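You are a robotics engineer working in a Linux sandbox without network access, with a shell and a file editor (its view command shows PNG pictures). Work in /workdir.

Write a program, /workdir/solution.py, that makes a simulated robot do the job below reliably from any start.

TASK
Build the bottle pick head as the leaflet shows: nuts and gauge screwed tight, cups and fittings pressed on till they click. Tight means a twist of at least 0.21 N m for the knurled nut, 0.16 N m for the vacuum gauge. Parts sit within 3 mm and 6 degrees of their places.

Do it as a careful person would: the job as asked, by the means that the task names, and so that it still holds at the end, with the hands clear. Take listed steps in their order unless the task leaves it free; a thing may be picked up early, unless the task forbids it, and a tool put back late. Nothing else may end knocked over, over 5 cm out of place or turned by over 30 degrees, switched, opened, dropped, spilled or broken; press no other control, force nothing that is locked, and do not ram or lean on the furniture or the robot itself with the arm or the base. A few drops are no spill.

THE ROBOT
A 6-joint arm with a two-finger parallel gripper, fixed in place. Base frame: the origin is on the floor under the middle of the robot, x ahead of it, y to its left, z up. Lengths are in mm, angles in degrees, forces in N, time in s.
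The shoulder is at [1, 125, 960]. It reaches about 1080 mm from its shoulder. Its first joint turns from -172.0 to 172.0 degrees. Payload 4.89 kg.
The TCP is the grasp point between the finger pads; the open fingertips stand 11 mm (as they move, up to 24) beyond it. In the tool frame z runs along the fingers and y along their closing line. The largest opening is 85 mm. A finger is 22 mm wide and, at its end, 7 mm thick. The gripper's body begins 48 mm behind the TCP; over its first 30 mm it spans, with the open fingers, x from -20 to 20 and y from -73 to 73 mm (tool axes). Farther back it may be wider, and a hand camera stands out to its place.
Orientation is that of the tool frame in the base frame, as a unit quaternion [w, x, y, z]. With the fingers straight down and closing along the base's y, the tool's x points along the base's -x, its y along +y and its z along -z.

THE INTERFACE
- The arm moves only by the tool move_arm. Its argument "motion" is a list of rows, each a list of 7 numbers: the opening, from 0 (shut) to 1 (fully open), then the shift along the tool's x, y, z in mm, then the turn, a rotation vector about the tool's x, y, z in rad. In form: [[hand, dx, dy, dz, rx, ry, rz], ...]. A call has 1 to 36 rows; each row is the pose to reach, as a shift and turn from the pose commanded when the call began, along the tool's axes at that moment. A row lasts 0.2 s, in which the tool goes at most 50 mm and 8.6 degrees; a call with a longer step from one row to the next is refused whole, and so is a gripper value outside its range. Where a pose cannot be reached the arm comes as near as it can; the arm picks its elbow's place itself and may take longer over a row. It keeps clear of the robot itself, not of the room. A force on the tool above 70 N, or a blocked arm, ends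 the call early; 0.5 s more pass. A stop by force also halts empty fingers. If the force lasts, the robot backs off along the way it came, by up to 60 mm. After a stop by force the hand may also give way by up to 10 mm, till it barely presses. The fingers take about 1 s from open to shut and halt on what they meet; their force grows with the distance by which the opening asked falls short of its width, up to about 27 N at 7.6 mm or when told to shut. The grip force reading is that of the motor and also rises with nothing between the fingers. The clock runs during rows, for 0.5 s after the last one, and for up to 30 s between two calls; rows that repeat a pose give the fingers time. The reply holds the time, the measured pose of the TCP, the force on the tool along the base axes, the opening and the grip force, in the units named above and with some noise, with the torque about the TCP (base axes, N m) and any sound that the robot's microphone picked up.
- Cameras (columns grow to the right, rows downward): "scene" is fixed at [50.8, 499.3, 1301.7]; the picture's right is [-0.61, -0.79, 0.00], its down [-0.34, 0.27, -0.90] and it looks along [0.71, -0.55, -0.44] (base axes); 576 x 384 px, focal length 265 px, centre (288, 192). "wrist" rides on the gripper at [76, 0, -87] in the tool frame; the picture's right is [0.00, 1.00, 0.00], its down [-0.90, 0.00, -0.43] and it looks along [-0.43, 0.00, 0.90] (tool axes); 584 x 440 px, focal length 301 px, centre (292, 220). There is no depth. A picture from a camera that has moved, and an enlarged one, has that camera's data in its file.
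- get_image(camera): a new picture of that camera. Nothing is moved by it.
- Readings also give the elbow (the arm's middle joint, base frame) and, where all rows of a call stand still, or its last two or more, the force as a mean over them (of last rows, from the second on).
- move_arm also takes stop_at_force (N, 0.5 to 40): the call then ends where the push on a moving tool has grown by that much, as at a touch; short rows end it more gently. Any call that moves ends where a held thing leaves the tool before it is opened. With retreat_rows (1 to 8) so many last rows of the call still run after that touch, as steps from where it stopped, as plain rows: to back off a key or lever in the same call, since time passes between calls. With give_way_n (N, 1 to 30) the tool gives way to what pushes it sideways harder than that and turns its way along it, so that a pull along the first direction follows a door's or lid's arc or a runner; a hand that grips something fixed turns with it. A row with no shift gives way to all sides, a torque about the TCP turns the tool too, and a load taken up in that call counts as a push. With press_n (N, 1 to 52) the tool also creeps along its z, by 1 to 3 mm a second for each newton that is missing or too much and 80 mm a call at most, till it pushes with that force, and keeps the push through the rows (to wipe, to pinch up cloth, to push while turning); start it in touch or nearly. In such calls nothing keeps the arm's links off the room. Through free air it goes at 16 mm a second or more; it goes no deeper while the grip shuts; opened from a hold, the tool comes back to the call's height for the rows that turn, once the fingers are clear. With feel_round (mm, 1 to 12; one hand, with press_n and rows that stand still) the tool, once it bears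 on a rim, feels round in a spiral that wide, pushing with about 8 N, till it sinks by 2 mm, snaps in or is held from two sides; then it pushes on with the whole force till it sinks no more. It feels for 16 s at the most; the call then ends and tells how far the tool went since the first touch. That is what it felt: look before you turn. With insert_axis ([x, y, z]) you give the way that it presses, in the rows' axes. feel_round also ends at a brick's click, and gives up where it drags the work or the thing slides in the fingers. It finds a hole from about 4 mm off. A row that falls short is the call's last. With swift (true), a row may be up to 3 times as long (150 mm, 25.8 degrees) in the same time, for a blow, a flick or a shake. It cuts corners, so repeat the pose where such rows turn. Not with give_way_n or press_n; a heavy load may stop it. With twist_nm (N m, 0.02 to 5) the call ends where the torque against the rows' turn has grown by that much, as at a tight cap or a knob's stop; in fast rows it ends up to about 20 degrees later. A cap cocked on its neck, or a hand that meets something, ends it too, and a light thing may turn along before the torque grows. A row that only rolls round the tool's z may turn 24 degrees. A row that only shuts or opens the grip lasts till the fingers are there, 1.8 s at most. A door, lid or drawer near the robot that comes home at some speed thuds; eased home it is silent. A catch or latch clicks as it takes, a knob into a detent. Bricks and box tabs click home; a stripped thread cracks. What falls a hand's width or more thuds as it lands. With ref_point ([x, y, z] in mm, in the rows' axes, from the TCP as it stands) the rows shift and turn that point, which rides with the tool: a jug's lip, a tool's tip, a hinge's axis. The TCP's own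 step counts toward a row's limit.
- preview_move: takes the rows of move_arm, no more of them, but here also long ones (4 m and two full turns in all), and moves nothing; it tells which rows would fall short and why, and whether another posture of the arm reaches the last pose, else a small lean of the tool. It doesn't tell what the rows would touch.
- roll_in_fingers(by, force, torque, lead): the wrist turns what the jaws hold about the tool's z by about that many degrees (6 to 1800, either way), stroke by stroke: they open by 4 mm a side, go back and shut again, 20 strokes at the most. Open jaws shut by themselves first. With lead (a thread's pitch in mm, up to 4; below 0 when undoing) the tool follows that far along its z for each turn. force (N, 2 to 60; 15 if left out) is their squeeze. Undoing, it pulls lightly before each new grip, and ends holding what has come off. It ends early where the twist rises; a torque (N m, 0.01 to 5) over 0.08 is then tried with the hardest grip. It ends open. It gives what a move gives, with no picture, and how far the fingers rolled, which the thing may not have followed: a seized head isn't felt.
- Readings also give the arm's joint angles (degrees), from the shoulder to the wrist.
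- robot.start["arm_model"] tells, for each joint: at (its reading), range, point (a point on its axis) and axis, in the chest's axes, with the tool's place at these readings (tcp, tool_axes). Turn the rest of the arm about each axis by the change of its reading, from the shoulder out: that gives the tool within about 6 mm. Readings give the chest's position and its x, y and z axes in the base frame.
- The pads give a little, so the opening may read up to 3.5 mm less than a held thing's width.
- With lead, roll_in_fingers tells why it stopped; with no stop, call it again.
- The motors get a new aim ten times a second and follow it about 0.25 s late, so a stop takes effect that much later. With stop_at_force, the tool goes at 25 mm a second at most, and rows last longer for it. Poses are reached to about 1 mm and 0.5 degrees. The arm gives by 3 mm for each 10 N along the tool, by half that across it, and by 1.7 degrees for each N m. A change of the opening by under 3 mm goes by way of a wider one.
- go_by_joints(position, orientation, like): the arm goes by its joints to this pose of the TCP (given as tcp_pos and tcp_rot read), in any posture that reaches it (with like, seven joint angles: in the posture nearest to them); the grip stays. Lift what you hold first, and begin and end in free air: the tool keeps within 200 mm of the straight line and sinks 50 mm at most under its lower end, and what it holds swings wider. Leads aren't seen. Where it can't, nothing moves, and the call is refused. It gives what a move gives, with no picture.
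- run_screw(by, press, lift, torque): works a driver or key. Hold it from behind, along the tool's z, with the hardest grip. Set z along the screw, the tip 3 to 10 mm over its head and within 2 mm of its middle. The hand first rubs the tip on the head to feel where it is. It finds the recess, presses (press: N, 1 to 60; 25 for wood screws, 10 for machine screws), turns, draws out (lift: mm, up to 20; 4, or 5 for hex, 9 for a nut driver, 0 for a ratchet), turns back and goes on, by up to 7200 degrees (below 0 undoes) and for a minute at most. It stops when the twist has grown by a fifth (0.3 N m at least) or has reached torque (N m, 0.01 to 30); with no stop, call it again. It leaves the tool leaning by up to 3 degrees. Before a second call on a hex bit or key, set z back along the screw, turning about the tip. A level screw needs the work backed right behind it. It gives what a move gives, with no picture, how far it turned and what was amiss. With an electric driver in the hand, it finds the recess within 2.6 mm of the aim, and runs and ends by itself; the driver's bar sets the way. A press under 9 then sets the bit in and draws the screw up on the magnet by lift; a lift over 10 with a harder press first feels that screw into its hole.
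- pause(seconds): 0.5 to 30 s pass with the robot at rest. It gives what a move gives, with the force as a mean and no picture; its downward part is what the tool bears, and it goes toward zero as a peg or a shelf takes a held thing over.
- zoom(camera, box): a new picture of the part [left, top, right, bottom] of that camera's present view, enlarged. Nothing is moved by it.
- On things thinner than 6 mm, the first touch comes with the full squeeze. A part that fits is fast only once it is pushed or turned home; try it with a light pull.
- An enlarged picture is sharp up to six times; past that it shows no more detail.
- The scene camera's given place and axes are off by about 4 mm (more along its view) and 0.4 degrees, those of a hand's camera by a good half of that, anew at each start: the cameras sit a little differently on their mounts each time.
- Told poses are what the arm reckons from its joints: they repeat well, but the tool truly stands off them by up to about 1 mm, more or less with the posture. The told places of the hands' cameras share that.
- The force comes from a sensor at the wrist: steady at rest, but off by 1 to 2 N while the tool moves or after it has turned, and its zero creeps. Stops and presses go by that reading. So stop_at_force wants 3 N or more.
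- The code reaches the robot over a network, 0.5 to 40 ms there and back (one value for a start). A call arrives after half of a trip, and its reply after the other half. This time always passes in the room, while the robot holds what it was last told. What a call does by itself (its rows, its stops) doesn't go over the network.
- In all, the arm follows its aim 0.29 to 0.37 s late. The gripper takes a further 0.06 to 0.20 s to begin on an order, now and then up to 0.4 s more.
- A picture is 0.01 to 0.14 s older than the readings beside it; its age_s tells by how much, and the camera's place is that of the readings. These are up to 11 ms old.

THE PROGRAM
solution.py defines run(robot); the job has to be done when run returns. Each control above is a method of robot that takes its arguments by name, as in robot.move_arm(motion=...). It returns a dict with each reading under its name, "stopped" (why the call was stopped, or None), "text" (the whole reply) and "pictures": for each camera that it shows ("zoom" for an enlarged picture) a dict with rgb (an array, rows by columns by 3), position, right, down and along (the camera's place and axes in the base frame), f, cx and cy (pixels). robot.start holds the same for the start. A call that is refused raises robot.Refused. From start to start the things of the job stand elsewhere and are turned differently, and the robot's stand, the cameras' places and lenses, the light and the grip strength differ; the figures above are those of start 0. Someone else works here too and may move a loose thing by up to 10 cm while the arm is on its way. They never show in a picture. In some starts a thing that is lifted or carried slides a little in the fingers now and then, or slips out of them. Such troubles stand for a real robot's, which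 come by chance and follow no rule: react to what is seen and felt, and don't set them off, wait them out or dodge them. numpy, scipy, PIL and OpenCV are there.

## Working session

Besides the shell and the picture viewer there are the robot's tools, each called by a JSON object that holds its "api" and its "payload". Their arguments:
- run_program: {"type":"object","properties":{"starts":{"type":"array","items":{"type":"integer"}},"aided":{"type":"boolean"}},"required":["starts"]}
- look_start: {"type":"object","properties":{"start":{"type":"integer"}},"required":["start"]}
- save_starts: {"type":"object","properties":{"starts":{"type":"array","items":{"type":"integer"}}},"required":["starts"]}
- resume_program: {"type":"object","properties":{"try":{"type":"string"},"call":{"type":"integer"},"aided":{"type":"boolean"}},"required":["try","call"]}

Start 0 reads:
t: 0.0
tcp_pos: [481.6, 345.9, 1095.8]
tcp_rot: [-0.001, -0.001, 1.0, 0.0]
wrist_force: [0.0, 0.0, 0.0]
wrist_torque: [0.0, 0.0, 0.0]
grip_width: 85.3
grasp_force: 0.0
joint angles: [25.2, 5.3, 0.0, 91.3, 96.6, 90.0, 25.1]
elbow: [92.9, 23.1, 1382.9]
chest position: [-0.1, -0.0, 960.1]
chest axes: [[1.0, 0.0, 0.0], [0.0, 1.0, 0.0], [0.0, 0.0, 1.0]]
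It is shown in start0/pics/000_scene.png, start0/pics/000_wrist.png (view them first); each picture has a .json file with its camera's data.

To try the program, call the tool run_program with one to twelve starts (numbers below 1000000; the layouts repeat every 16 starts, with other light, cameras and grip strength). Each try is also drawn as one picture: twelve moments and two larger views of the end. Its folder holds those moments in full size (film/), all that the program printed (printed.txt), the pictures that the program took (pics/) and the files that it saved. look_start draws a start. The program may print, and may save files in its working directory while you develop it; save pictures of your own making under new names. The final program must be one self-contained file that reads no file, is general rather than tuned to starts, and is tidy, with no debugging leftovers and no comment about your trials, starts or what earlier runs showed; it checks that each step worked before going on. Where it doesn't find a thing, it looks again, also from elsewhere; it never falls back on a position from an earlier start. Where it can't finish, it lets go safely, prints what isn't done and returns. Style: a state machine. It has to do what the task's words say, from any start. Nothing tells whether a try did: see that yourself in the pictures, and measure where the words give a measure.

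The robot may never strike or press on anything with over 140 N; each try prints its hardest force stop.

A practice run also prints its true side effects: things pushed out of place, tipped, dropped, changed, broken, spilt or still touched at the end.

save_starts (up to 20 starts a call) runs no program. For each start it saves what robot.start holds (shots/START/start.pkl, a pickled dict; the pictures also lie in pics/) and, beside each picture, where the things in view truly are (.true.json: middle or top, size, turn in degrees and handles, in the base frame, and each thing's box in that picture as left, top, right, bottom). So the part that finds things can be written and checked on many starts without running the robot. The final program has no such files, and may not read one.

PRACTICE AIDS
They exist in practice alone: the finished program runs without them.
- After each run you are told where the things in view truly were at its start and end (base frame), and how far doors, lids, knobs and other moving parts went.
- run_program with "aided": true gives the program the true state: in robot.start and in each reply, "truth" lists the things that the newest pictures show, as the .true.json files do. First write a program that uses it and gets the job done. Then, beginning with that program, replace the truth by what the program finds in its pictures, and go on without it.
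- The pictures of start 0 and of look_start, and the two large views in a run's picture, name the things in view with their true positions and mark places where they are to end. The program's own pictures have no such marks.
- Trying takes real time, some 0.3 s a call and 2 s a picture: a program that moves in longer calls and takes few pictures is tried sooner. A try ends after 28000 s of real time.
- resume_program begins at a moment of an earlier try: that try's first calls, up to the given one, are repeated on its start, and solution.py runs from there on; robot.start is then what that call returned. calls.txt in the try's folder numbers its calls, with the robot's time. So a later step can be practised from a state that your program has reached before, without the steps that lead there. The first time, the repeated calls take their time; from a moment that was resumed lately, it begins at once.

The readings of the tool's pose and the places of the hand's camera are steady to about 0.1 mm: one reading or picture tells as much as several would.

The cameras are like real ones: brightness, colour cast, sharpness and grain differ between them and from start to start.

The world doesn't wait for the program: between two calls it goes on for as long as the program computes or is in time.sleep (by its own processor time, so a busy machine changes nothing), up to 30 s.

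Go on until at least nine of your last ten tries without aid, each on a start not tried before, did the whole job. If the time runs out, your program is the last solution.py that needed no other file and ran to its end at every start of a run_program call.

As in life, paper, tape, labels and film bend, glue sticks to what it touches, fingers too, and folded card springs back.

```bash
cd /workdir && ls -laR . | head -50 && cat start0/pics/*.json
```

```text
.:
total 16
drwxr-xr-x  4 agent agent 4096 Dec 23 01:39 .
drwxr-xr-x 22 root  root  4096 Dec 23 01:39 ..
drwxr-xr-x  2 agent agent 4096 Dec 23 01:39 pics
drwxr-xr-x  3 agent agent 4096 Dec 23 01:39 start0

./pics:
total 8
drwxr-xr-x 2 agent agent 4096 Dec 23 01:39 .
drwxr-xr-x 4 agent agent 4096 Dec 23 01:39 ..

./start0:
total 12
drwxr-xr-x 3 agent agent 4096 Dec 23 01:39 .
drwxr-xr-x 4 agent agent 4096 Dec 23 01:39 ..
drwxr-xr-x 2 agent agent 4096 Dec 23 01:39 pics

./start0/pics:
total 748
drwxr-xr-x 2 agent agent   4096 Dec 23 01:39 .
drwxr-xr-x 3 agent agent   4096 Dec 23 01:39 ..
-rw-r--r-- 1 agent agent    194 Jan  1  1970 000_scene.json
-rw-r--r-- 1 agent agent 366732 Jan  1  1970 000_scene.png
-rw-r--r-- 1 agent agent    195 Jan  1  1970 000_wrist.json
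-rw-r--r-- 1 agent agent 378651 Jan  1  1970 000_wrist.png
{"position": [50.8, 499.3, 1301.7], "right": [-0.6135, -0.7897, 0.0], "down": [-0.345, 0.268, -0.8995], "along": [0.7104, -0.5519, -0.4368], "f": 264.9, "cx": 288.0, "cy": 192.0, "age_s": 0.045}{"position": [405.9, 346.8, 1183.0], "right": [-0.0018, 1.0, -0.0013], "down": [0.9028, 0.0022, 0.4301], "along": [0.4301, -0.0004, -0.9028], "f": 301.2, "cx": 292.0, "cy": 220.0, "age_s": 0.044}
```

View /workdir/start0/pics/000_scene.png

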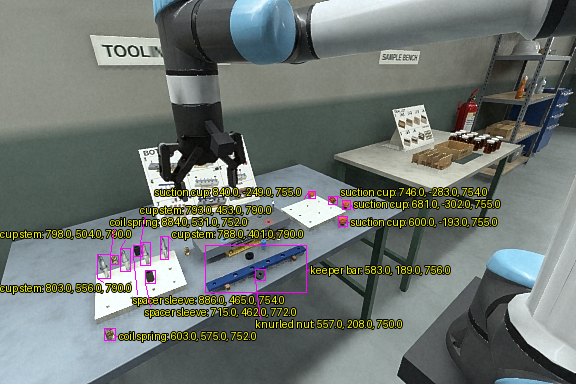

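View /workdir/start0/pics/000_wrist.png

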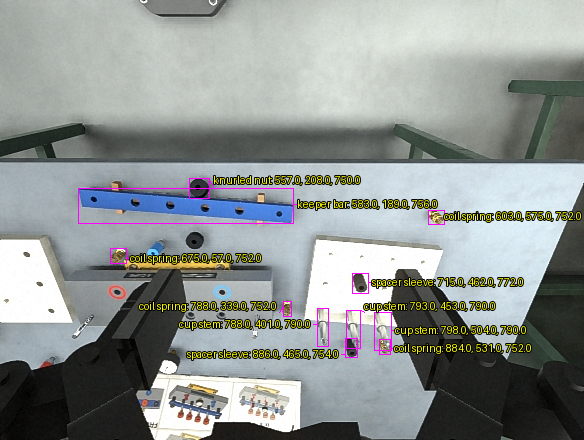

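{"api": "save_starts", "payload": {"starts": [0,1,2,3,4,5,6,7,8,9,10,11,12,13,14,15]}}

```text
shots/0: start.pkl, pics/000_scene.true.json, pics/000_wrist.true.json
shots/1: start.pkl, pics/000_scene.true.json, pics/000_wrist.true.json
shots/2: start.pkl, pics/000_scene.true.json, pics/000_wrist.true.json
shots/3: start.pkl, pics/000_scene.true.json, pics/000_wrist.true.json
shots/4: start.pkl, pics/000_scene.true.json, pics/000_wrist.true.json
shots/5: start.pkl, pics/000_scene.true.json, pics/000_wrist.true.json
shots/6: start.pkl, pics/000_scene.true.json, pics/000_wrist.true.json
shots/7: start.pkl, pics/000_scene.true.json, pics/000_wrist.true.json
shots/8: start.pkl, pics/000_scene.true.json, pics/000_wrist.true.json
shots/9: start.pkl, pics/000_scene.true.json, pics/000_wrist.true.json
shots/10: start.pkl, pics/000_scene.true.json, pics/000_wrist.true.json
shots/11: start.pkl, pics/000_scene.true.json, pics/000_wrist.true.json
shots/12: start.pkl, pics/000_scene.true.json, pics/000_wrist.true.json
shots/13: start.pkl, pics/000_scene.true.json, pics/000_wrist.true.json
shots/14: start.pkl, pics/000_scene.true.json, pics/000_wrist.true.json
shots/15: start.pkl, pics/000_scene.true.json, pics/000_wrist.true.json
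```

```bash
cd /workdir && ls -R shots | head -30; nproc; free -g; python3 -V; pip list 2>/dev/null
```

```text
shots:
0
1
10
11
12
13
14
15
2
3
4
5
6
7
8
9

shots/0:
pics
start.pkl

shots/0/pics:
000_scene.json
000_scene.png
000_scene.true.json
000_wrist.json
000_wrist.png
000_wrist.true.json

2
               total        used        free      shared  buff/cache   available
Mem:               3           0           3           0           0           3
Swap:              0           0           0
Python 3.13.15
```

View /workdir/shots/0/pics/000_scene.png

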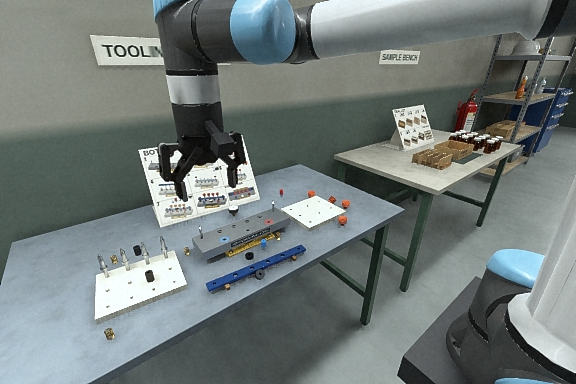

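View /workdir/shots/0/pics/000_wrist.png

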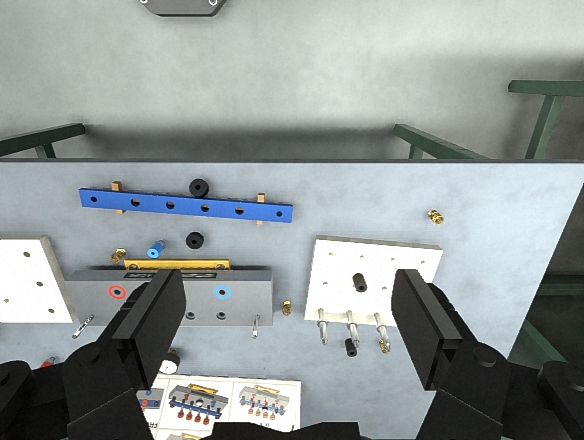

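```bash
cd /workdir && mkdir -p tmp && python3 -c "
from PIL import Image
for g in range(4):
    M=Image.new('RGB',(1728,1152))
    for i in range(4):
        s=g*4+i
        im=Image.open(f'shots/{s}/pics/000_scene.png').resize((864,576),Image.LANCZOS)
        M.paste(im,((i%2)*864,(i//2)*576))
    M.save(f'tmp/scenes{g}.png')
import pickle,json
for s in range(16):
    d=pickle.load(open(f'shots/{s}/start.pkl','rb'))
    print(s,d['tcp_pos'],d['tcp_rot'],d['chest position'],d['pictures']['scene']['position'],d['pictures']['scene']['along'],d['pictures']['scene']['f'],d['pictures']['wrist']['f'],d['pictures']['wrist']['rgb'].shape)
    seen={}
    for c in ['scene','wrist']:
        for t in json.load(open(f'shots/{s}/pics/000_{c}.true.json'))['things']:
            seen[(t['name'],tuple(t.get('centre',t.get('top'))))]=t
    for k,t in sorted(seen.items()):
        print('    ',{a:b for a,b in t.items() if a!='box'}.values())
" | sed 's/dict_values//' | head -150
```

```text
0 [481.6, 345.9, 1095.8] [-0.001, -0.001, 1.0, 0.0] [-0.1, -0.0, 960.1] [  50.8  499.3 1301.7] [ 0.7104 -0.5519 -0.4368] 264.9 301.2 (440, 584, 3)
     (['coil spring', [603.0, 575.0, 752.0], [16.0, 16.0, 25.0], -80.0, 0, [740.0, 765.0]])
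     (['coil spring', [675.0, 57.0, 752.0], [16.0, 16.0, 25.0], 145.0, 0, [740.0, 765.0]])
     (['coil spring', [788.0, 339.0, 752.0], [16.0, 16.0, 25.0], 152.0, 0, [740.0, 765.0]])
     (['coil spring', [884.0, 531.0, 752.0], [16.0, 16.0, 25.0], 141.0, 0, [740.0, 765.0]])
     (['cup stem', [788.0, 401.0, 790.0], [18.0, 18.0, 92.0], -5.0, 0, [744.0, 836.0]])
     (['cup stem', [793.0, 453.0, 790.0], [18.0, 18.0, 92.0], -5.0, 0, [744.0, 836.0]])
     (['cup stem', [798.0, 504.0, 790.0], [18.0, 18.0, 92.0], -5.0, 0, [744.0, 836.0]])
     (['cup stem', [803.0, 556.0, 790.0], [18.0, 18.0, 92.0], -5.0, 0, [744.0, 836.0]])
     (['keeper bar', [583.0, 189.0, 756.0], [320.0, 28.0, 8.0], -95.0, 0, [752.0, 760.0]])
     (['knurled nut', [557.0, 208.0, 750.0], [28.0, 28.0, 14.0], 120.0, 35, [734.0, 766.0]])
     (['spacer sleeve', [715.0, 462.0, 772.0], [20.0, 20.0, 28.0], 118.0, 0, [758.0, 786.0]])
     (['spacer sleeve', [886.0, 465.0, 754.0], [20.0, 20.0, 28.0], -27.0, 0, [740.0, 768.0]])
     (['suction cup', [600.0, -193.0, 755.0], [33.0, 33.0, 30.0], -8.0, 0, [740.0, 769.0]])
     (['suction cup', [681.0, -302.0, 755.0], [33.0, 33.0, 30.0], 72.0, 0, [740.0, 769.0]])
     (['suction cup', [746.0, -283.0, 754.0], [33.0, 33.0, 30.0], -23.0, 58, [727.0, 781.0]])
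     (['suction cup', [840.0, -249.0, 755.0], [33.0, 33.0, 30.0], 38.0, 0, [740.0, 769.0]])
1 [590.1, 122.1, 1079.8] [0.0, 0.001, 1.0, 0.0] [-0.1, -0.0, 959.9] [ 220.7  649.7 1301.3] [ 0.566  -0.275  -0.7772] 193.0 301.2 (440, 584, 3)
     (['blue air fitting', [856.0, 2.0, 758.0], [18.0, 18.0, 36.0], 113.0, 0, [740.0, 776.0]])
     (['coil spring', [427.0, 583.0, 770.0], [16.0, 16.0, 25.0], 154.0, 0, [758.0, 783.0]])
     (['coil spring', [479.0, 542.0, 770.0], [16.0, 16.0, 25.0], 111.0, 0, [758.0, 783.0]])
     (['coil spring', [563.0, 670.0, 752.0], [16.0, 16.0, 25.0], -4.0, 0, [740.0, 765.0]])
     (['cup stem', [471.0, 685.0, 790.0], [18.0, 18.0, 92.0], 40.0, 0, [744.0, 836.0]])
     (['cup stem', [505.0, 646.0, 790.0], [18.0, 18.0, 92.0], 40.0, 0, [744.0, 836.0]])
     (['cup stem', [538.0, 606.0, 790.0], [18.0, 18.0, 92.0], 40.0, 0, [744.0, 836.0]])
     (['cup stem', [571.0, 566.0, 790.0], [18.0, 18.0, 92.0], 40.0, 0, [744.0, 836.0]])
     (['keeper bar', [629.0, 273.0, 756.0], [320.0, 28.0, 8.0], -46.0, 0, [752.0, 760.0]])
     (['knurled nut', [419.0, 352.0, 747.0], [28.0, 28.0, 14.0], 171.0, 0, [740.0, 754.0]])
     (['spacer sleeve', [542.0, 507.0, 772.0], [20.0, 20.0, 28.0], 98.0, 0, [758.0, 786.0]])
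     (['spacer sleeve', [556.0, 364.0, 774.0], [20.0, 20.0, 28.0], -65.0, 0, [760.0, 788.0]])
     (['suction cup', [602.0, 163.0, 755.0], [33.0, 33.0, 30.0], 60.0, 0, [740.0, 769.0]])
     (['suction cup', [689.0, 143.0, 755.0], [33.0, 33.0, 30.0], -63.0, 0, [740.0, 769.0]])
     (['suction cup', [917.0, 251.0, 773.0], [33.0, 33.0, 30.0], -114.0, 0, [758.0, 787.0]])
     (['suction cup', [1050.0, 298.0, 755.0], [33.0, 33.0, 30.0], -119.0, 180, [740.0, 770.0]])
2 [-96.1, 474.9, 1058.6] [0.0, 0.0, 1.0, 0.0] [-0.1, -0.3, 959.9] [ 399.6  649.8 1461.1] [-0.2959 -0.1775 -0.9386] 193.0 301.2 (440, 584, 3)
     (['coil spring', [30.0, 713.0, 752.0], [16.0, 16.0, 25.0], -175.0, 0, [740.0, 765.0]])
     (['coil spring', [122.0, 649.0, 748.0], [16.0, 16.0, 25.0], 67.0, 90, [738.0, 757.0]])
     (['coil spring', [236.0, 950.0, 752.0], [16.0, 16.0, 25.0], -116.0, 0, [740.0, 765.0]])
     (['coil spring', [398.0, 730.0, 752.0], [16.0, 16.0, 25.0], 19.0, 0, [740.0, 765.0]])
     (['cup stem', [137.0, 936.0, 790.0], [18.0, 18.0, 92.0], 45.0, 0, [744.0, 836.0]])
     (['cup stem', [174.0, 900.0, 790.0], [18.0, 18.0, 92.0], 45.0, 0, [744.0, 836.0]])
     (['cup stem', [211.0, 863.0, 790.0], [18.0, 18.0, 92.0], 45.0, 0, [744.0, 836.0]])
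     (['cup stem', [247.0, 826.0, 790.0], [18.0, 18.0, 92.0], 45.0, 0, [744.0, 836.0]])
     (['keeper bar', [262.0, 542.0, 756.0], [320.0, 28.0, 8.0], -44.0, 0, [752.0, 760.0]])
     (['knurled nut', [-38.0, 860.0, 747.0], [28.0, 28.0, 14.0], -147.0, 0, [740.0, 754.0]])
     (['spacer sleeve', [1.0, 945.0, 754.0], [20.0, 20.0, 28.0], 10.0, 0, [740.0, 768.0]])
     (['spacer sleeve', [38.0, 986.0, 754.0], [20.0, 20.0, 28.0], 3.0, 0, [740.0, 768.0]])
     (['suction cup', [303.0, 403.0, 755.0], [33.0, 33.0, 30.0], -110.0, 0, [740.0, 769.0]])
     (['suction cup', [397.0, 382.0, 755.0], [33.0, 33.0, 30.0], -122.0, 0, [740.0, 769.0]])
     (['suction cup', [455.0, 293.0, 755.0], [33.0, 33.0, 30.0], -37.0, 0, [740.0, 769.0]])
     (['suction cup', [702.0, 361.0, 755.0], [33.0, 33.0, 30.0], -47.0, 180, [740.0, 770.0]])
3 [480.5, -418.6, 1107.1] [0.0, 0.0, 1.0, 0.0] [0.1, -0.2, 960.0] [ 220.2  498.9 1301.9] [ 0.195  -0.9127 -0.3592] 228.0 301.2 (440, 584, 3)
     (['coil spring', [361.0, -211.0, 752.0], [16.0, 16.0, 25.0], -78.0, 0, [740.0, 765.0]])
     (['coil spring', [479.0, -143.0, 752.0], [16.0, 16.0, 25.0], 71.0, 0, [740.0, 765.0]])
     (['coil spring', [539.0, -114.0, 752.0], [16.0, 16.0, 25.0], -120.0, 0, [740.0, 765.0]])
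     (['coil spring', [636.0, 89.0, 752.0], [16.0, 16.0, 25.0], 13.0, 0, [740.0, 765.0]])
     (['cup stem', [590.0, -68.0, 790.0], [18.0, 18.0, 92.0], 0.0, 0, [744.0, 836.0]])
     (['cup stem', [590.0, -16.0, 790.0], [18.0, 18.0, 92.0], 0.0, 0, [744.0, 836.0]])
     (['cup stem', [590.0, 36.0, 790.0], [18.0, 18.0, 92.0], 0.0, 0, [744.0, 836.0]])
     (['cup stem', [590.0, 88.0, 790.0], [18.0, 18.0, 92.0], 0.0, 0, [744.0, 836.0]])
     (['keeper bar', [405.0, -300.0, 756.0], [320.0, 28.0, 8.0], -90.0, 0, [752.0, 760.0]])
     (['knurled nut', [460.0, 101.0, 765.0], [28.0, 28.0, 14.0], -161.0, 0, [758.0, 772.0]])
     (['spacer sleeve', [391.0, -92.0, 754.0], [20.0, 20.0, 28.0], -89.0, 0, [740.0, 768.0]])
     (['spacer sleeve', [612.0, 150.0, 754.0], [20.0, 20.0, 28.0], -142.0, 0, [740.0, 768.0]])
     (['suction cup', [343.0, -499.0, 755.0], [33.0, 33.0, 30.0], 117.0, 0, [740.0, 769.0]])
     (['suction cup', [447.0, -431.0, 755.0], [33.0, 33.0, 30.0], -157.0, 0, [740.0, 769.0]])
     (['suction cup', [498.0, -517.0, 773.0], [33.0, 33.0, 30.0], -102.0, 0, [758.0, 787.0]])
     (['suction cup', [620.0, -749.0, 755.0], [33.0, 33.0, 30.0], 120.0, 0, [740.0, 769.0]])
4 [378.8, 475.0, 1076.1] [0.0, 0.0, 1.0, 0.0] [0.0, 0.0, 960.0] [ 400.  -499.2 1461.3] [-0.0412  0.6696 -0.7416] 224.5 301.2 (440, 584, 3)
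     (['blue air fitting', [563.0, -283.0, 758.0], [18.0, 18.0, 36.0], -43.0, 0, [740.0, 776.0]])
     (['coil spring', [588.0, 134.0, 748.0], [16.0, 16.0, 25.0], -87.0, 90, [738.0, 757.0]])
     (['coil spring', [707.0, 504.0, 752.0], [16.0, 16.0, 25.0], 61.0, 0, [740.0, 765.0]])
     (['coil spring', [806.0, 413.0, 752.0], [16.0, 16.0, 25.0], 162.0, 0, [740.0, 765.0]])
     (['cup stem', [715.0, 438.0, 790.0], [18.0, 18.0, 92.0], 10.0, 0, [744.0, 836.0]])
     (['cup stem', [724.0, 387.0, 790.0], [18.0, 18.0, 92.0], 10.0, 0, [744.0, 836.0]])
     (['cup stem', [733.0, 335.0, 790.0], [18.0, 18.0, 92.0], 10.0, 0, [744.0, 836.0]])
     (['cup stem', [742.0, 284.0, 790.0], [18.0, 18.0, 92.0], 10.0, 0, [744.0, 836.0]])
     (['keeper bar', [555.0, 50.0, 756.0], [320.0, 28.0, 8.0], -90.0, 0, [752.0, 760.0]])
     (['knurled nut', [533.0, 442.0, 747.0], [28.0, 28.0, 14.0], -142.0, 0, [740.0, 754.0]])
     (['spacer sleeve', [554.0, 504.0, 754.0], [20.0, 20.0, 28.0], -145.0, 0, [740.0, 768.0]])
     (['spacer sleeve', [830.0, 313.0, 754.0], [20.0, 20.0, 28.0], -136.0, 0, [740.0, 768.0]])
     (['suction cup', [575.0, -136.0, 756.0], [33.0, 33.0, 30.0], 37.0, 88, [736.0, 776.0]])
     (['suction cup', [610.0, 38.0, 755.0], [33.0, 33.0, 30.0], 121.0, 0, [740.0, 769.0]])
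     (['suction cup', [696.0, -331.0, 773.0], [33.0, 33.0, 30.0], 156.0, 0, [758.0, 787.0]])
     (['suction cup', [818.0, -184.0, 755.0], [33.0, 33.0, 30.0], -151.0, 0, [740.0, 769.0]])
5 [560.5, 15.7, 1086.0] [0.0, 0.0, 1.0, 0.0] [-0.0, -0.0, 960.1] [ 220.7  499.6 1461.3] [ 0.5233 -0.348  -0.7779] 236.1 301.2 (440, 584, 3)
     (['coil spring', [462.0, 512.0, 752.0], [16.0, 16.0, 25.0], 76.0, 0, [740.0, 765.0]])
     (['coil spring', [534.0, 555.0, 752.0], [16.0, 16.0, 25.0], 0.0, 0, [740.0, 765.0]])
     (['coil spring', [659.0, 511.0, 770.0], [16.0, 16.0, 25.0], 24.0, 0, [758.0, 783.0]])
     (['coil spring', [783.0, 453.0, 752.0], [16.0, 16.0, 25.0], -122.0, 0, [740.0, 765.0]])
     (['cup stem', [715.0, 371.0, 790.0], [18.0, 18.0, 92.0], -3.0, 0, [744.0, 836.0]])
     (['cup stem', [717.0, 423.0, 790.0], [18.0, 18.0, 92.0], -3.0, 0, [744.0, 836.0]])
     (['cup stem', [720.0, 475.0, 790.0], [18.0, 18.0, 92.0], -3.0, 0, [744.0, 836.0]])
     (['cup stem', [723.0, 527.0, 790.0], [18.0, 18.0, 92.0], -3.0, 0, [744.0, 836.0]])
     (['keeper bar', [505.0, 200.0, 756.0], [320.0, 28.0, 8.0], -90.0, 0, [752.0, 760.0]])
     (['knurled nut', [786.0, 499.0, 747.0], [28.0, 28.0, 14.0], 58.0, 0, [740.0, 754.0]])
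     (['spacer sleeve', [458.0, 367.0, 754.0], [20.0, 20.0, 28.0], -15.0, 0, [740.0, 768.0]])
     (['spacer sleeve', [649.0, 638.0, 754.0], [20.0, 20.0, 28.0], 92.0, 0, [740.0, 768.0]])
     (['suction cup', [522.0, 15.0, 755.0], [33.0, 33.0, 30.0], -117.0, 0, [740.0, 769.0]])
     (['suction cup', [543.0, -83.0, 773.0], [33.0, 33.0, 30.0], -150.0, 0, [758.0, 788.0]])
     (['suction cup', [567.0, 149.0, 755.0], [33.0, 33.0, 30.0], 168.0, 180, [740.0, 770.0]])
     (['suction cup', [710.0, -113.0, 773.0], [33.0, 33.0, 30.0], -55.0, 0, [758.0, 787.0]])
6 [555.6, 75.2, 1092.6] [0.002, -0.001, 1.0, 0.0] [0.1, -0.1, 960.1] [ 220.6 -499.4 1461.3] [ 0.5065  0.453  -0.7337] 249.9 301.2 (440, 584, 3)
     (['blue air fitting', [612.0, 191.0, 758.0], [18.0, 18.0, 36.0], -176.0, 0, [740.0, 776.0]])
     (['coil spring', [514.0, 392.0, 752.0], [16.0, 16.0, 25.0], 112.0, 0, [740.0, 765.0]])
     (['coil spring', [781.0, 408.0, 752.0], [16.0, 16.0, 25.0], -6.0, 0, [740.0, 765.0]])
     (['cup stem', [740.0, 382.0, 790.0], [18.0, 18.0, 92.0], 0.0, 0, [744.0, 836.0]])
     (['cup stem', [740.0, 434.0, 790.0], [18.0, 18.0, 92.0], 0.0, 0, [744.0, 836.0]])
     (['cup stem', [740.0, 486.0, 790.0], [18.0, 18.0, 92.0], 0.0, 0, [744.0, 836.0]])
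     (['cup stem', [740.0, 538.0, 790.0], [18.0, 18.0, 92.0], 0.0, 0, [744.0, 836.0]])
     (['keeper bar', [555.0, 150.0, 756.0], [320.0, 28.0, 8.0], -90.0, 0, [752.0, 760.0]])
     (['knurled nut', [491.0, 208.0, 747.0], [28.0, 28.0, 14.0], 121.0, 0, [740.0, 754.0]])
     (['red air fitting', [793.0, -31.0, 758.0], [18.0, 18.0, 36.0], 39.0, 0, [740.0, 776.0]])
     (['spacer sleeve', [569.0, 602.0, 754.0], [20.0, 20.0, 28.0], 105.0, 0, [740.0, 768.0]])
     (['spacer sleeve', [634.0, 501.0, 772.0], [20.0, 20.0, 28.0], 13.0, 0, [758.0, 786.0]])
     (['suction cup', [531.0, -106.0, 755.0], [33.0, 33.0, 30.0], 73.0, 0, [740.0, 769.0]])
     (['suction cup', [551.0, -173.0, 755.0], [33.0, 33.0, 30.0], 155.0, 0, [740.0, 769.0]])
     (['suction cup', [731.0, -29.0, 756.0], [33.0, 33.0, 30.0], -3.0, 77, [733.0, 778.0]])
     (['suction cup', [776.0, 105.0, 755.0], [33.0, 33.0, 30.0], 134.0, 0, [740.0, 769.0]])
7 [532.6, 98.9, 1068.8] [0.0, 0.0, 1.0, 0.0] [-0.0, 0.0, 959.9] [ 220.2  649.6 1461.1] [ 0.1245 -0.3703 -0.9205] 193.0 301.2 (440, 584, 3)
     (['blue air fitting', [716.0, 462.0, 758.0], [18.0, 18.0, 36.0], -148.0, 0, [740.0, 776.0]])
     (['coil spring', [313.0, 891.0, 752.0], [16.0, 16.0, 25.0], 46.0, 0, [740.0, 765.0]])
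     (['cup stem', [280.0, 834.0, 790.0], [18.0, 18.0, 92.0], 40.0, 0, [744.0, 836.0]])
     (['cup stem', [313.0, 794.0, 790.0], [18.0, 18.0, 92.0], 40.0, 0, [744.0, 836.0]])
     (['cup stem', [346.0, 754.0, 790.0], [18.0, 18.0, 92.0], 40.0, 0, [744.0, 836.0]])
     (['cup stem', [380.0, 714.0, 790.0], [18.0, 18.0, 92.0], 40.0, 0, [744.0, 836.0]])
     (['keeper bar', [428.0, 428.0, 756.0], [320.0, 28.0, 8.0], -45.0, 0, [752.0, 760.0]])
     (['knurled nut', [317.0, 668.0, 765.0], [28.0, 28.0, 14.0], -98.0, 0, [758.0, 772.0]])
     (['knurled nut', [432.0, 781.0, 747.0], [28.0, 28.0, 14.0], -30.0, 0, [740.0, 754.0]])
     (['red air fitting', [513.0, 275.0, 758.0], [18.0, 18.0, 36.0], -178.0, 0, [740.0, 776.0]])
     (['spacer sleeve', [412.0, 680.0, 754.0], [20.0, 20.0, 28.0], -33.0, 0, [740.0, 768.0]])
     (['spacer sleeve', [456.0, 709.0, 754.0], [20.0, 20.0, 28.0], -74.0, 0, [740.0, 768.0]])
     (['suction cup', [585.0, 323.0, 755.0], [33.0, 33.0, 30.0], -153.0, 0, [740.0, 769.0]])
     (['suction cup', [646.0, 168.0, 755.0], [33.0, 33.0, 30.0], 53.0, 180, [740.0, 770.0]])
     (['suction cup', [661.0, 275.0, 773.0], [33.0, 33.0, 30.0], 130.0, 0, [758.0, 787.0]])
     (['suction cup', [797.0, 438.0, 755.0], [33.0, 33.0, 30.0], 164.0, 0, [740.0, 769.0]])
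8 [552.1, 98.9, 1039.8] [0.001, 0.0, 1.0, 0.0] [-0.0, 0.0, 960.1] [ 400.   649.2 1301.3] [ 1.000e-04 -6.573e-01 -7.536e-01] 214.7 301.2 (440, 584, 3)
     (['coil spring', [587.0, 153.0, 748.0], [16.0, 16.0, 25.0], -92.0, 90, [737.0, 759.0]])
     (['coil spring', [627.0, 430.0, 752.0], [16.0, 16.0, 25.0], 32.0, 0, [740.0, 765.0]])
     (['coil spring', [724.0, 530.0, 752.0], [16.0, 16.0, 25.0], 22.0, 0, [740.0, 765.0]])
     (['coil spring', [765.0, 534.0, 752.0], [16.0, 16.0, 25.0], -169.0, 0, [740.0, 765.0]])
     (['cup stem', [799.0, 445.0, 790.0], [18.0, 18.0, 92.0], 0.0, 0, [744.0, 836.0]])
     (['cup stem', [800.0, 289.0, 790.0], [18.0, 18.0, 92.0], 0.0, 0, [744.0, 836.0]])
     (['cup stem', [800.0, 341.0, 790.0], [18.0, 18.0, 92.0], 0.0, 0, [744.0, 836.0]])
     (['cup stem', [800.0, 393.0, 790.0], [18.0, 18.0, 92.0], 0.0, 0, [744.0, 836.0]])
     (['keeper bar', [611.0, 20.0, 756.0], [320.0, 28.0, 8.0], -92.0, 0, [752.0, 760.0]])
     (['knurled nut', [877.0, 358.0, 747.0], [28.0, 28.0, 14.0], -105.0, 0, [740.0, 754.0]])
     (['spacer sleeve', [584.0, 478.0, 754.0], [20.0, 20.0, 28.0], 166.0, 0, [740.0, 768.0]])
     (['spacer sleeve', [662.0, 104.0, 749.0], [20.0, 20.0, 28.0], -85.0, 90, [736.0, 762.0]])
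     (['suction cup', [539.0, -7.0, 755.0], [33.0, 33.0, 30.0], 89.0, 0, [740.0, 769.0]])
```

View /workdir/tmp/scenes0.png

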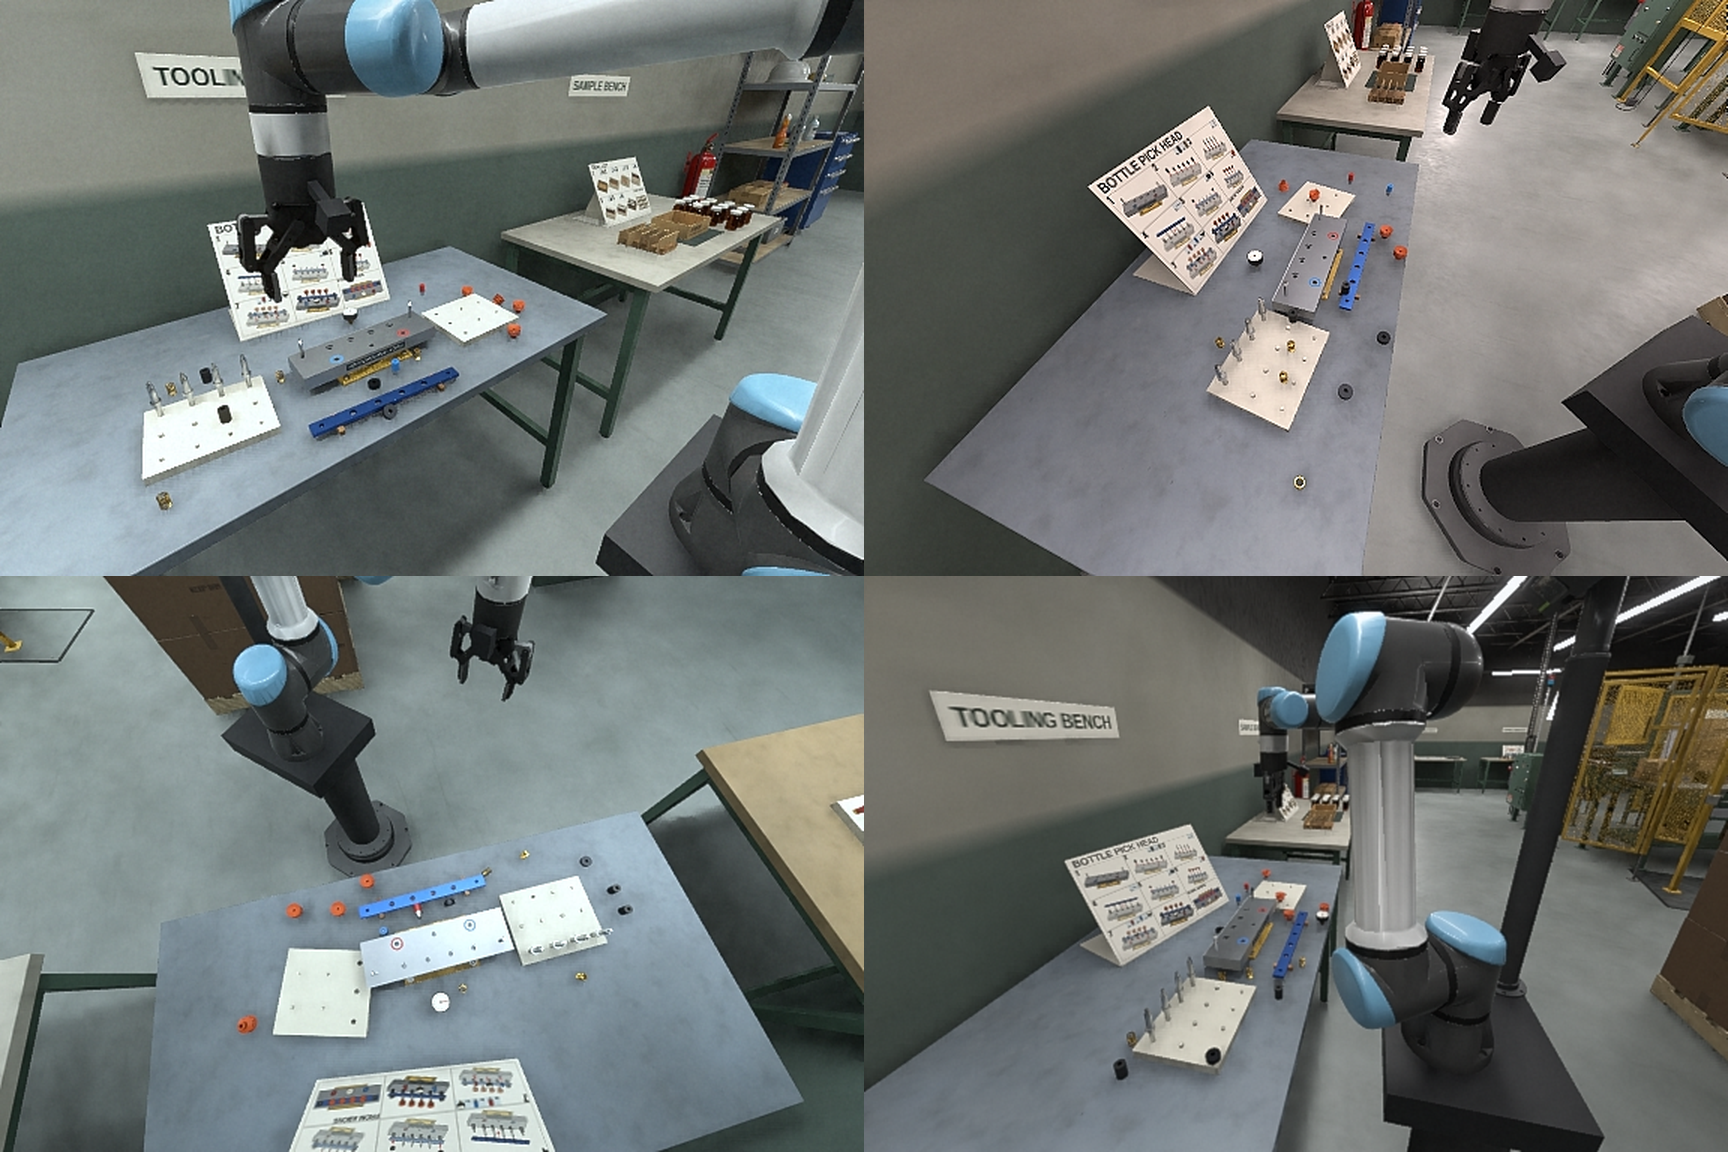

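```bash
cd /workdir && python3 -c "
import pickle,json
for s in range(8,16):
    d=pickle.load(open(f'shots/{s}/start.pkl','rb'))
    print(s,d['tcp_pos'],d['pictures']['scene']['position'],d['pictures']['scene']['f'])
    seen={}
    for c in ['scene','wrist']:
        for t in json.load(open(f'shots/{s}/pics/000_{c}.true.json'))['things']:
            seen[(t['name'],tuple(t.get('centre',t.get('top'))))]=t
    for k,t in sorted(seen.items()):
        if t['name']=='cup stem': continue
        print('    ',t['name'],[int(x) for x in t['centre']],int(t['yaw']),t['tilt'], t['size'] if 'gauge' in t['name'] else '')
"
```

```text
8 [552.1, 98.9, 1039.8] [ 400.   649.2 1301.3] 214.7
     coil spring [587, 153, 748] -92 90 
     coil spring [627, 430, 752] 32 0 
     coil spring [724, 530, 752] 22 0 
     coil spring [765, 534, 752] -169 0 
     keeper bar [611, 20, 756] -92 0 
     knurled nut [877, 358, 747] -105 0 
     spacer sleeve [584, 478, 754] 166 0 
     spacer sleeve [662, 104, 749] -85 90 
     suction cup [539, -7, 755] 89 0 
     suction cup [673, -96, 755] 83 180 
     suction cup [752, -410, 755] -65 0 
     suction cup [844, -368, 755] 2 0 
9 [556.4, 67.8, 1064.6] [ 400.8  649.5 1301.4] 221.3
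     coil spring [530, 535, 752] 126 0 
     coil spring [562, 492, 770] 30 0 
     coil spring [735, 392, 752] 125 0 
     coil spring [752, 511, 752] -102 0 
     keeper bar [482, 286, 756] -96 0 
     knurled nut [460, 535, 747] -93 0 
     spacer sleeve [569, 359, 754] 67 0 
     spacer sleeve [591, 610, 772] 44 0 
     suction cup [470, -97, 755] 19 0 
     suction cup [499, -170, 755] 82 0 
     suction cup [599, -91, 773] 72 0 
     suction cup [744, 149, 755] -84 0 
10 [330.9, -302.8, 1054.7] [  50.6 -500.6 1461.3] 200.1
     coil spring [524, -197, 752] -97 0 
     coil spring [545, -271, 752] 45 0 
     coil spring [686, -424, 752] -67 0 
     coil spring [700, -345, 752] 151 0 
     keeper bar [351, -370, 756] -133 0 
     knurled nut [594, -478, 747] -60 0 
     spacer sleeve [600, -266, 772] -132 0 
     spacer sleeve [794, -278, 754] 165 0 
     suction cup [174, -520, 755] -34 180 
     suction cup [289, -546, 755] -62 0 
     suction cup [369, -684, 755] 58 0 
     suction cup [405, -636, 755] 103 0 
11 [259.1, -409.9, 1096.0] [ 399.7  499.2 1461.4] 273.2
     coil spring [504, -319, 752] 167 0 
     coil spring [517, -55, 752] -19 0 
     coil spring [600, 186, 752] -145 0 
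     coil spring [773, -58, 752] -88 0 
     keeper bar [530, -411, 756] -88 0 
     knurled nut [459, -330, 747] 102 0 
     spacer sleeve [516, -93, 754] -128 0 
     spacer sleeve [583, -153, 754] 103 0 
     suction cup [457, -497, 755] -13 0 
     suction cup [550, -760, 755] 68 0 
     suction cup [578, -448, 756] -85 88 
     suction cup [608, -704, 773] -93 0 
12 [493.5, -325.4, 1037.3] [ 400.4  499.5 1461.2] 245.3
     blue air fitting [666, -297, 758] -24 0 
     coil spring [579, 203, 772] 41 0 
     coil spring [579, 303, 772] -145 0 
     keeper bar [578, 209, 756] -84 0 
     knurled nut [508, 100, 747] -76 0 
     knurled nut [531, 404, 747] -69 0 
     spacer sleeve [600, 583, 772] -87 0 
     spacer sleeve [799, 428, 754] -94 0 
     suction cup [512, 15, 755] 62 0 
     suction cup [657, -133, 773] 119 0 
     suction cup [722, -34, 773] -92 0 
     suction cup [879, -84, 755] -80 180 
13 [534.6, 168.1, 1099.5] [ 400.9  649.5 1301.5] 238.6
     coil spring [571, 339, 752] -57 0 
     coil spring [643, 181, 752] 18 0 
     coil spring [657, 550, 752] -40 0 
     coil spring [732, 387, 770] 179 0 
     keeper bar [596, 123, 756] -91 0 
     knurled nut [847, 284, 747] -115 0 
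     spacer sleeve [620, 424, 754] -98 0 
     spacer sleeve [887, 226, 754] -66 0 
     suction cup [627, 29, 756] 97 88 
     suction cup [631, -90, 755] 27 0 
     suction cup [779, -354, 755] -103 0 
     suction cup [851, 38, 755] -116 0 
14 [437.5, -322.2, 1048.1] [ 400.4  649.2 1461.3] 230.8
     blue air fitting [599, 44, 758] 60 0 
     coil spring [524, 444, 752] 114 0 
     coil spring [572, 486, 752] 112 0 
     coil spring [624, 527, 752] 178 0 
     keeper bar [540, 59, 756] -90 0 
     knurled nut [695, 505, 747] 109 0 
     spacer sleeve [668, 367, 754] 179 0 
     spacer sleeve [820, 157, 754] -79 0 
     suction cup [523, -273, 755] -128 0 
     suction cup [615, -416, 755] -76 0 
     suction cup [630, -277, 755] 113 0 
     suction cup [839, -199, 773] -180 0 
15 [536.2, -6.4, 1113.3] [ 400.3  499.4 1461.2] 241.7
     coil spring [467, 237, 748] -89 90 
     coil spring [656, 631, 752] 97 0 
     coil spring [746, 532, 752] 140 0 
     coil spring [781, 404, 752] -105 0 
     keeper bar [505, 150, 756] -90 0 
     knurled nut [524, 319, 752] -43 52 
     spacer sleeve [715, 299, 754] 168 0 
     spacer sleeve [774, 472, 754] 26 0 
     suction cup [463, 26, 755] 158 0 
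     suction cup [634, -71, 773] -81 0 
     suction cup [748, -60, 755] -55 0 
     suction cup [784, -185, 755] -68 180 
```

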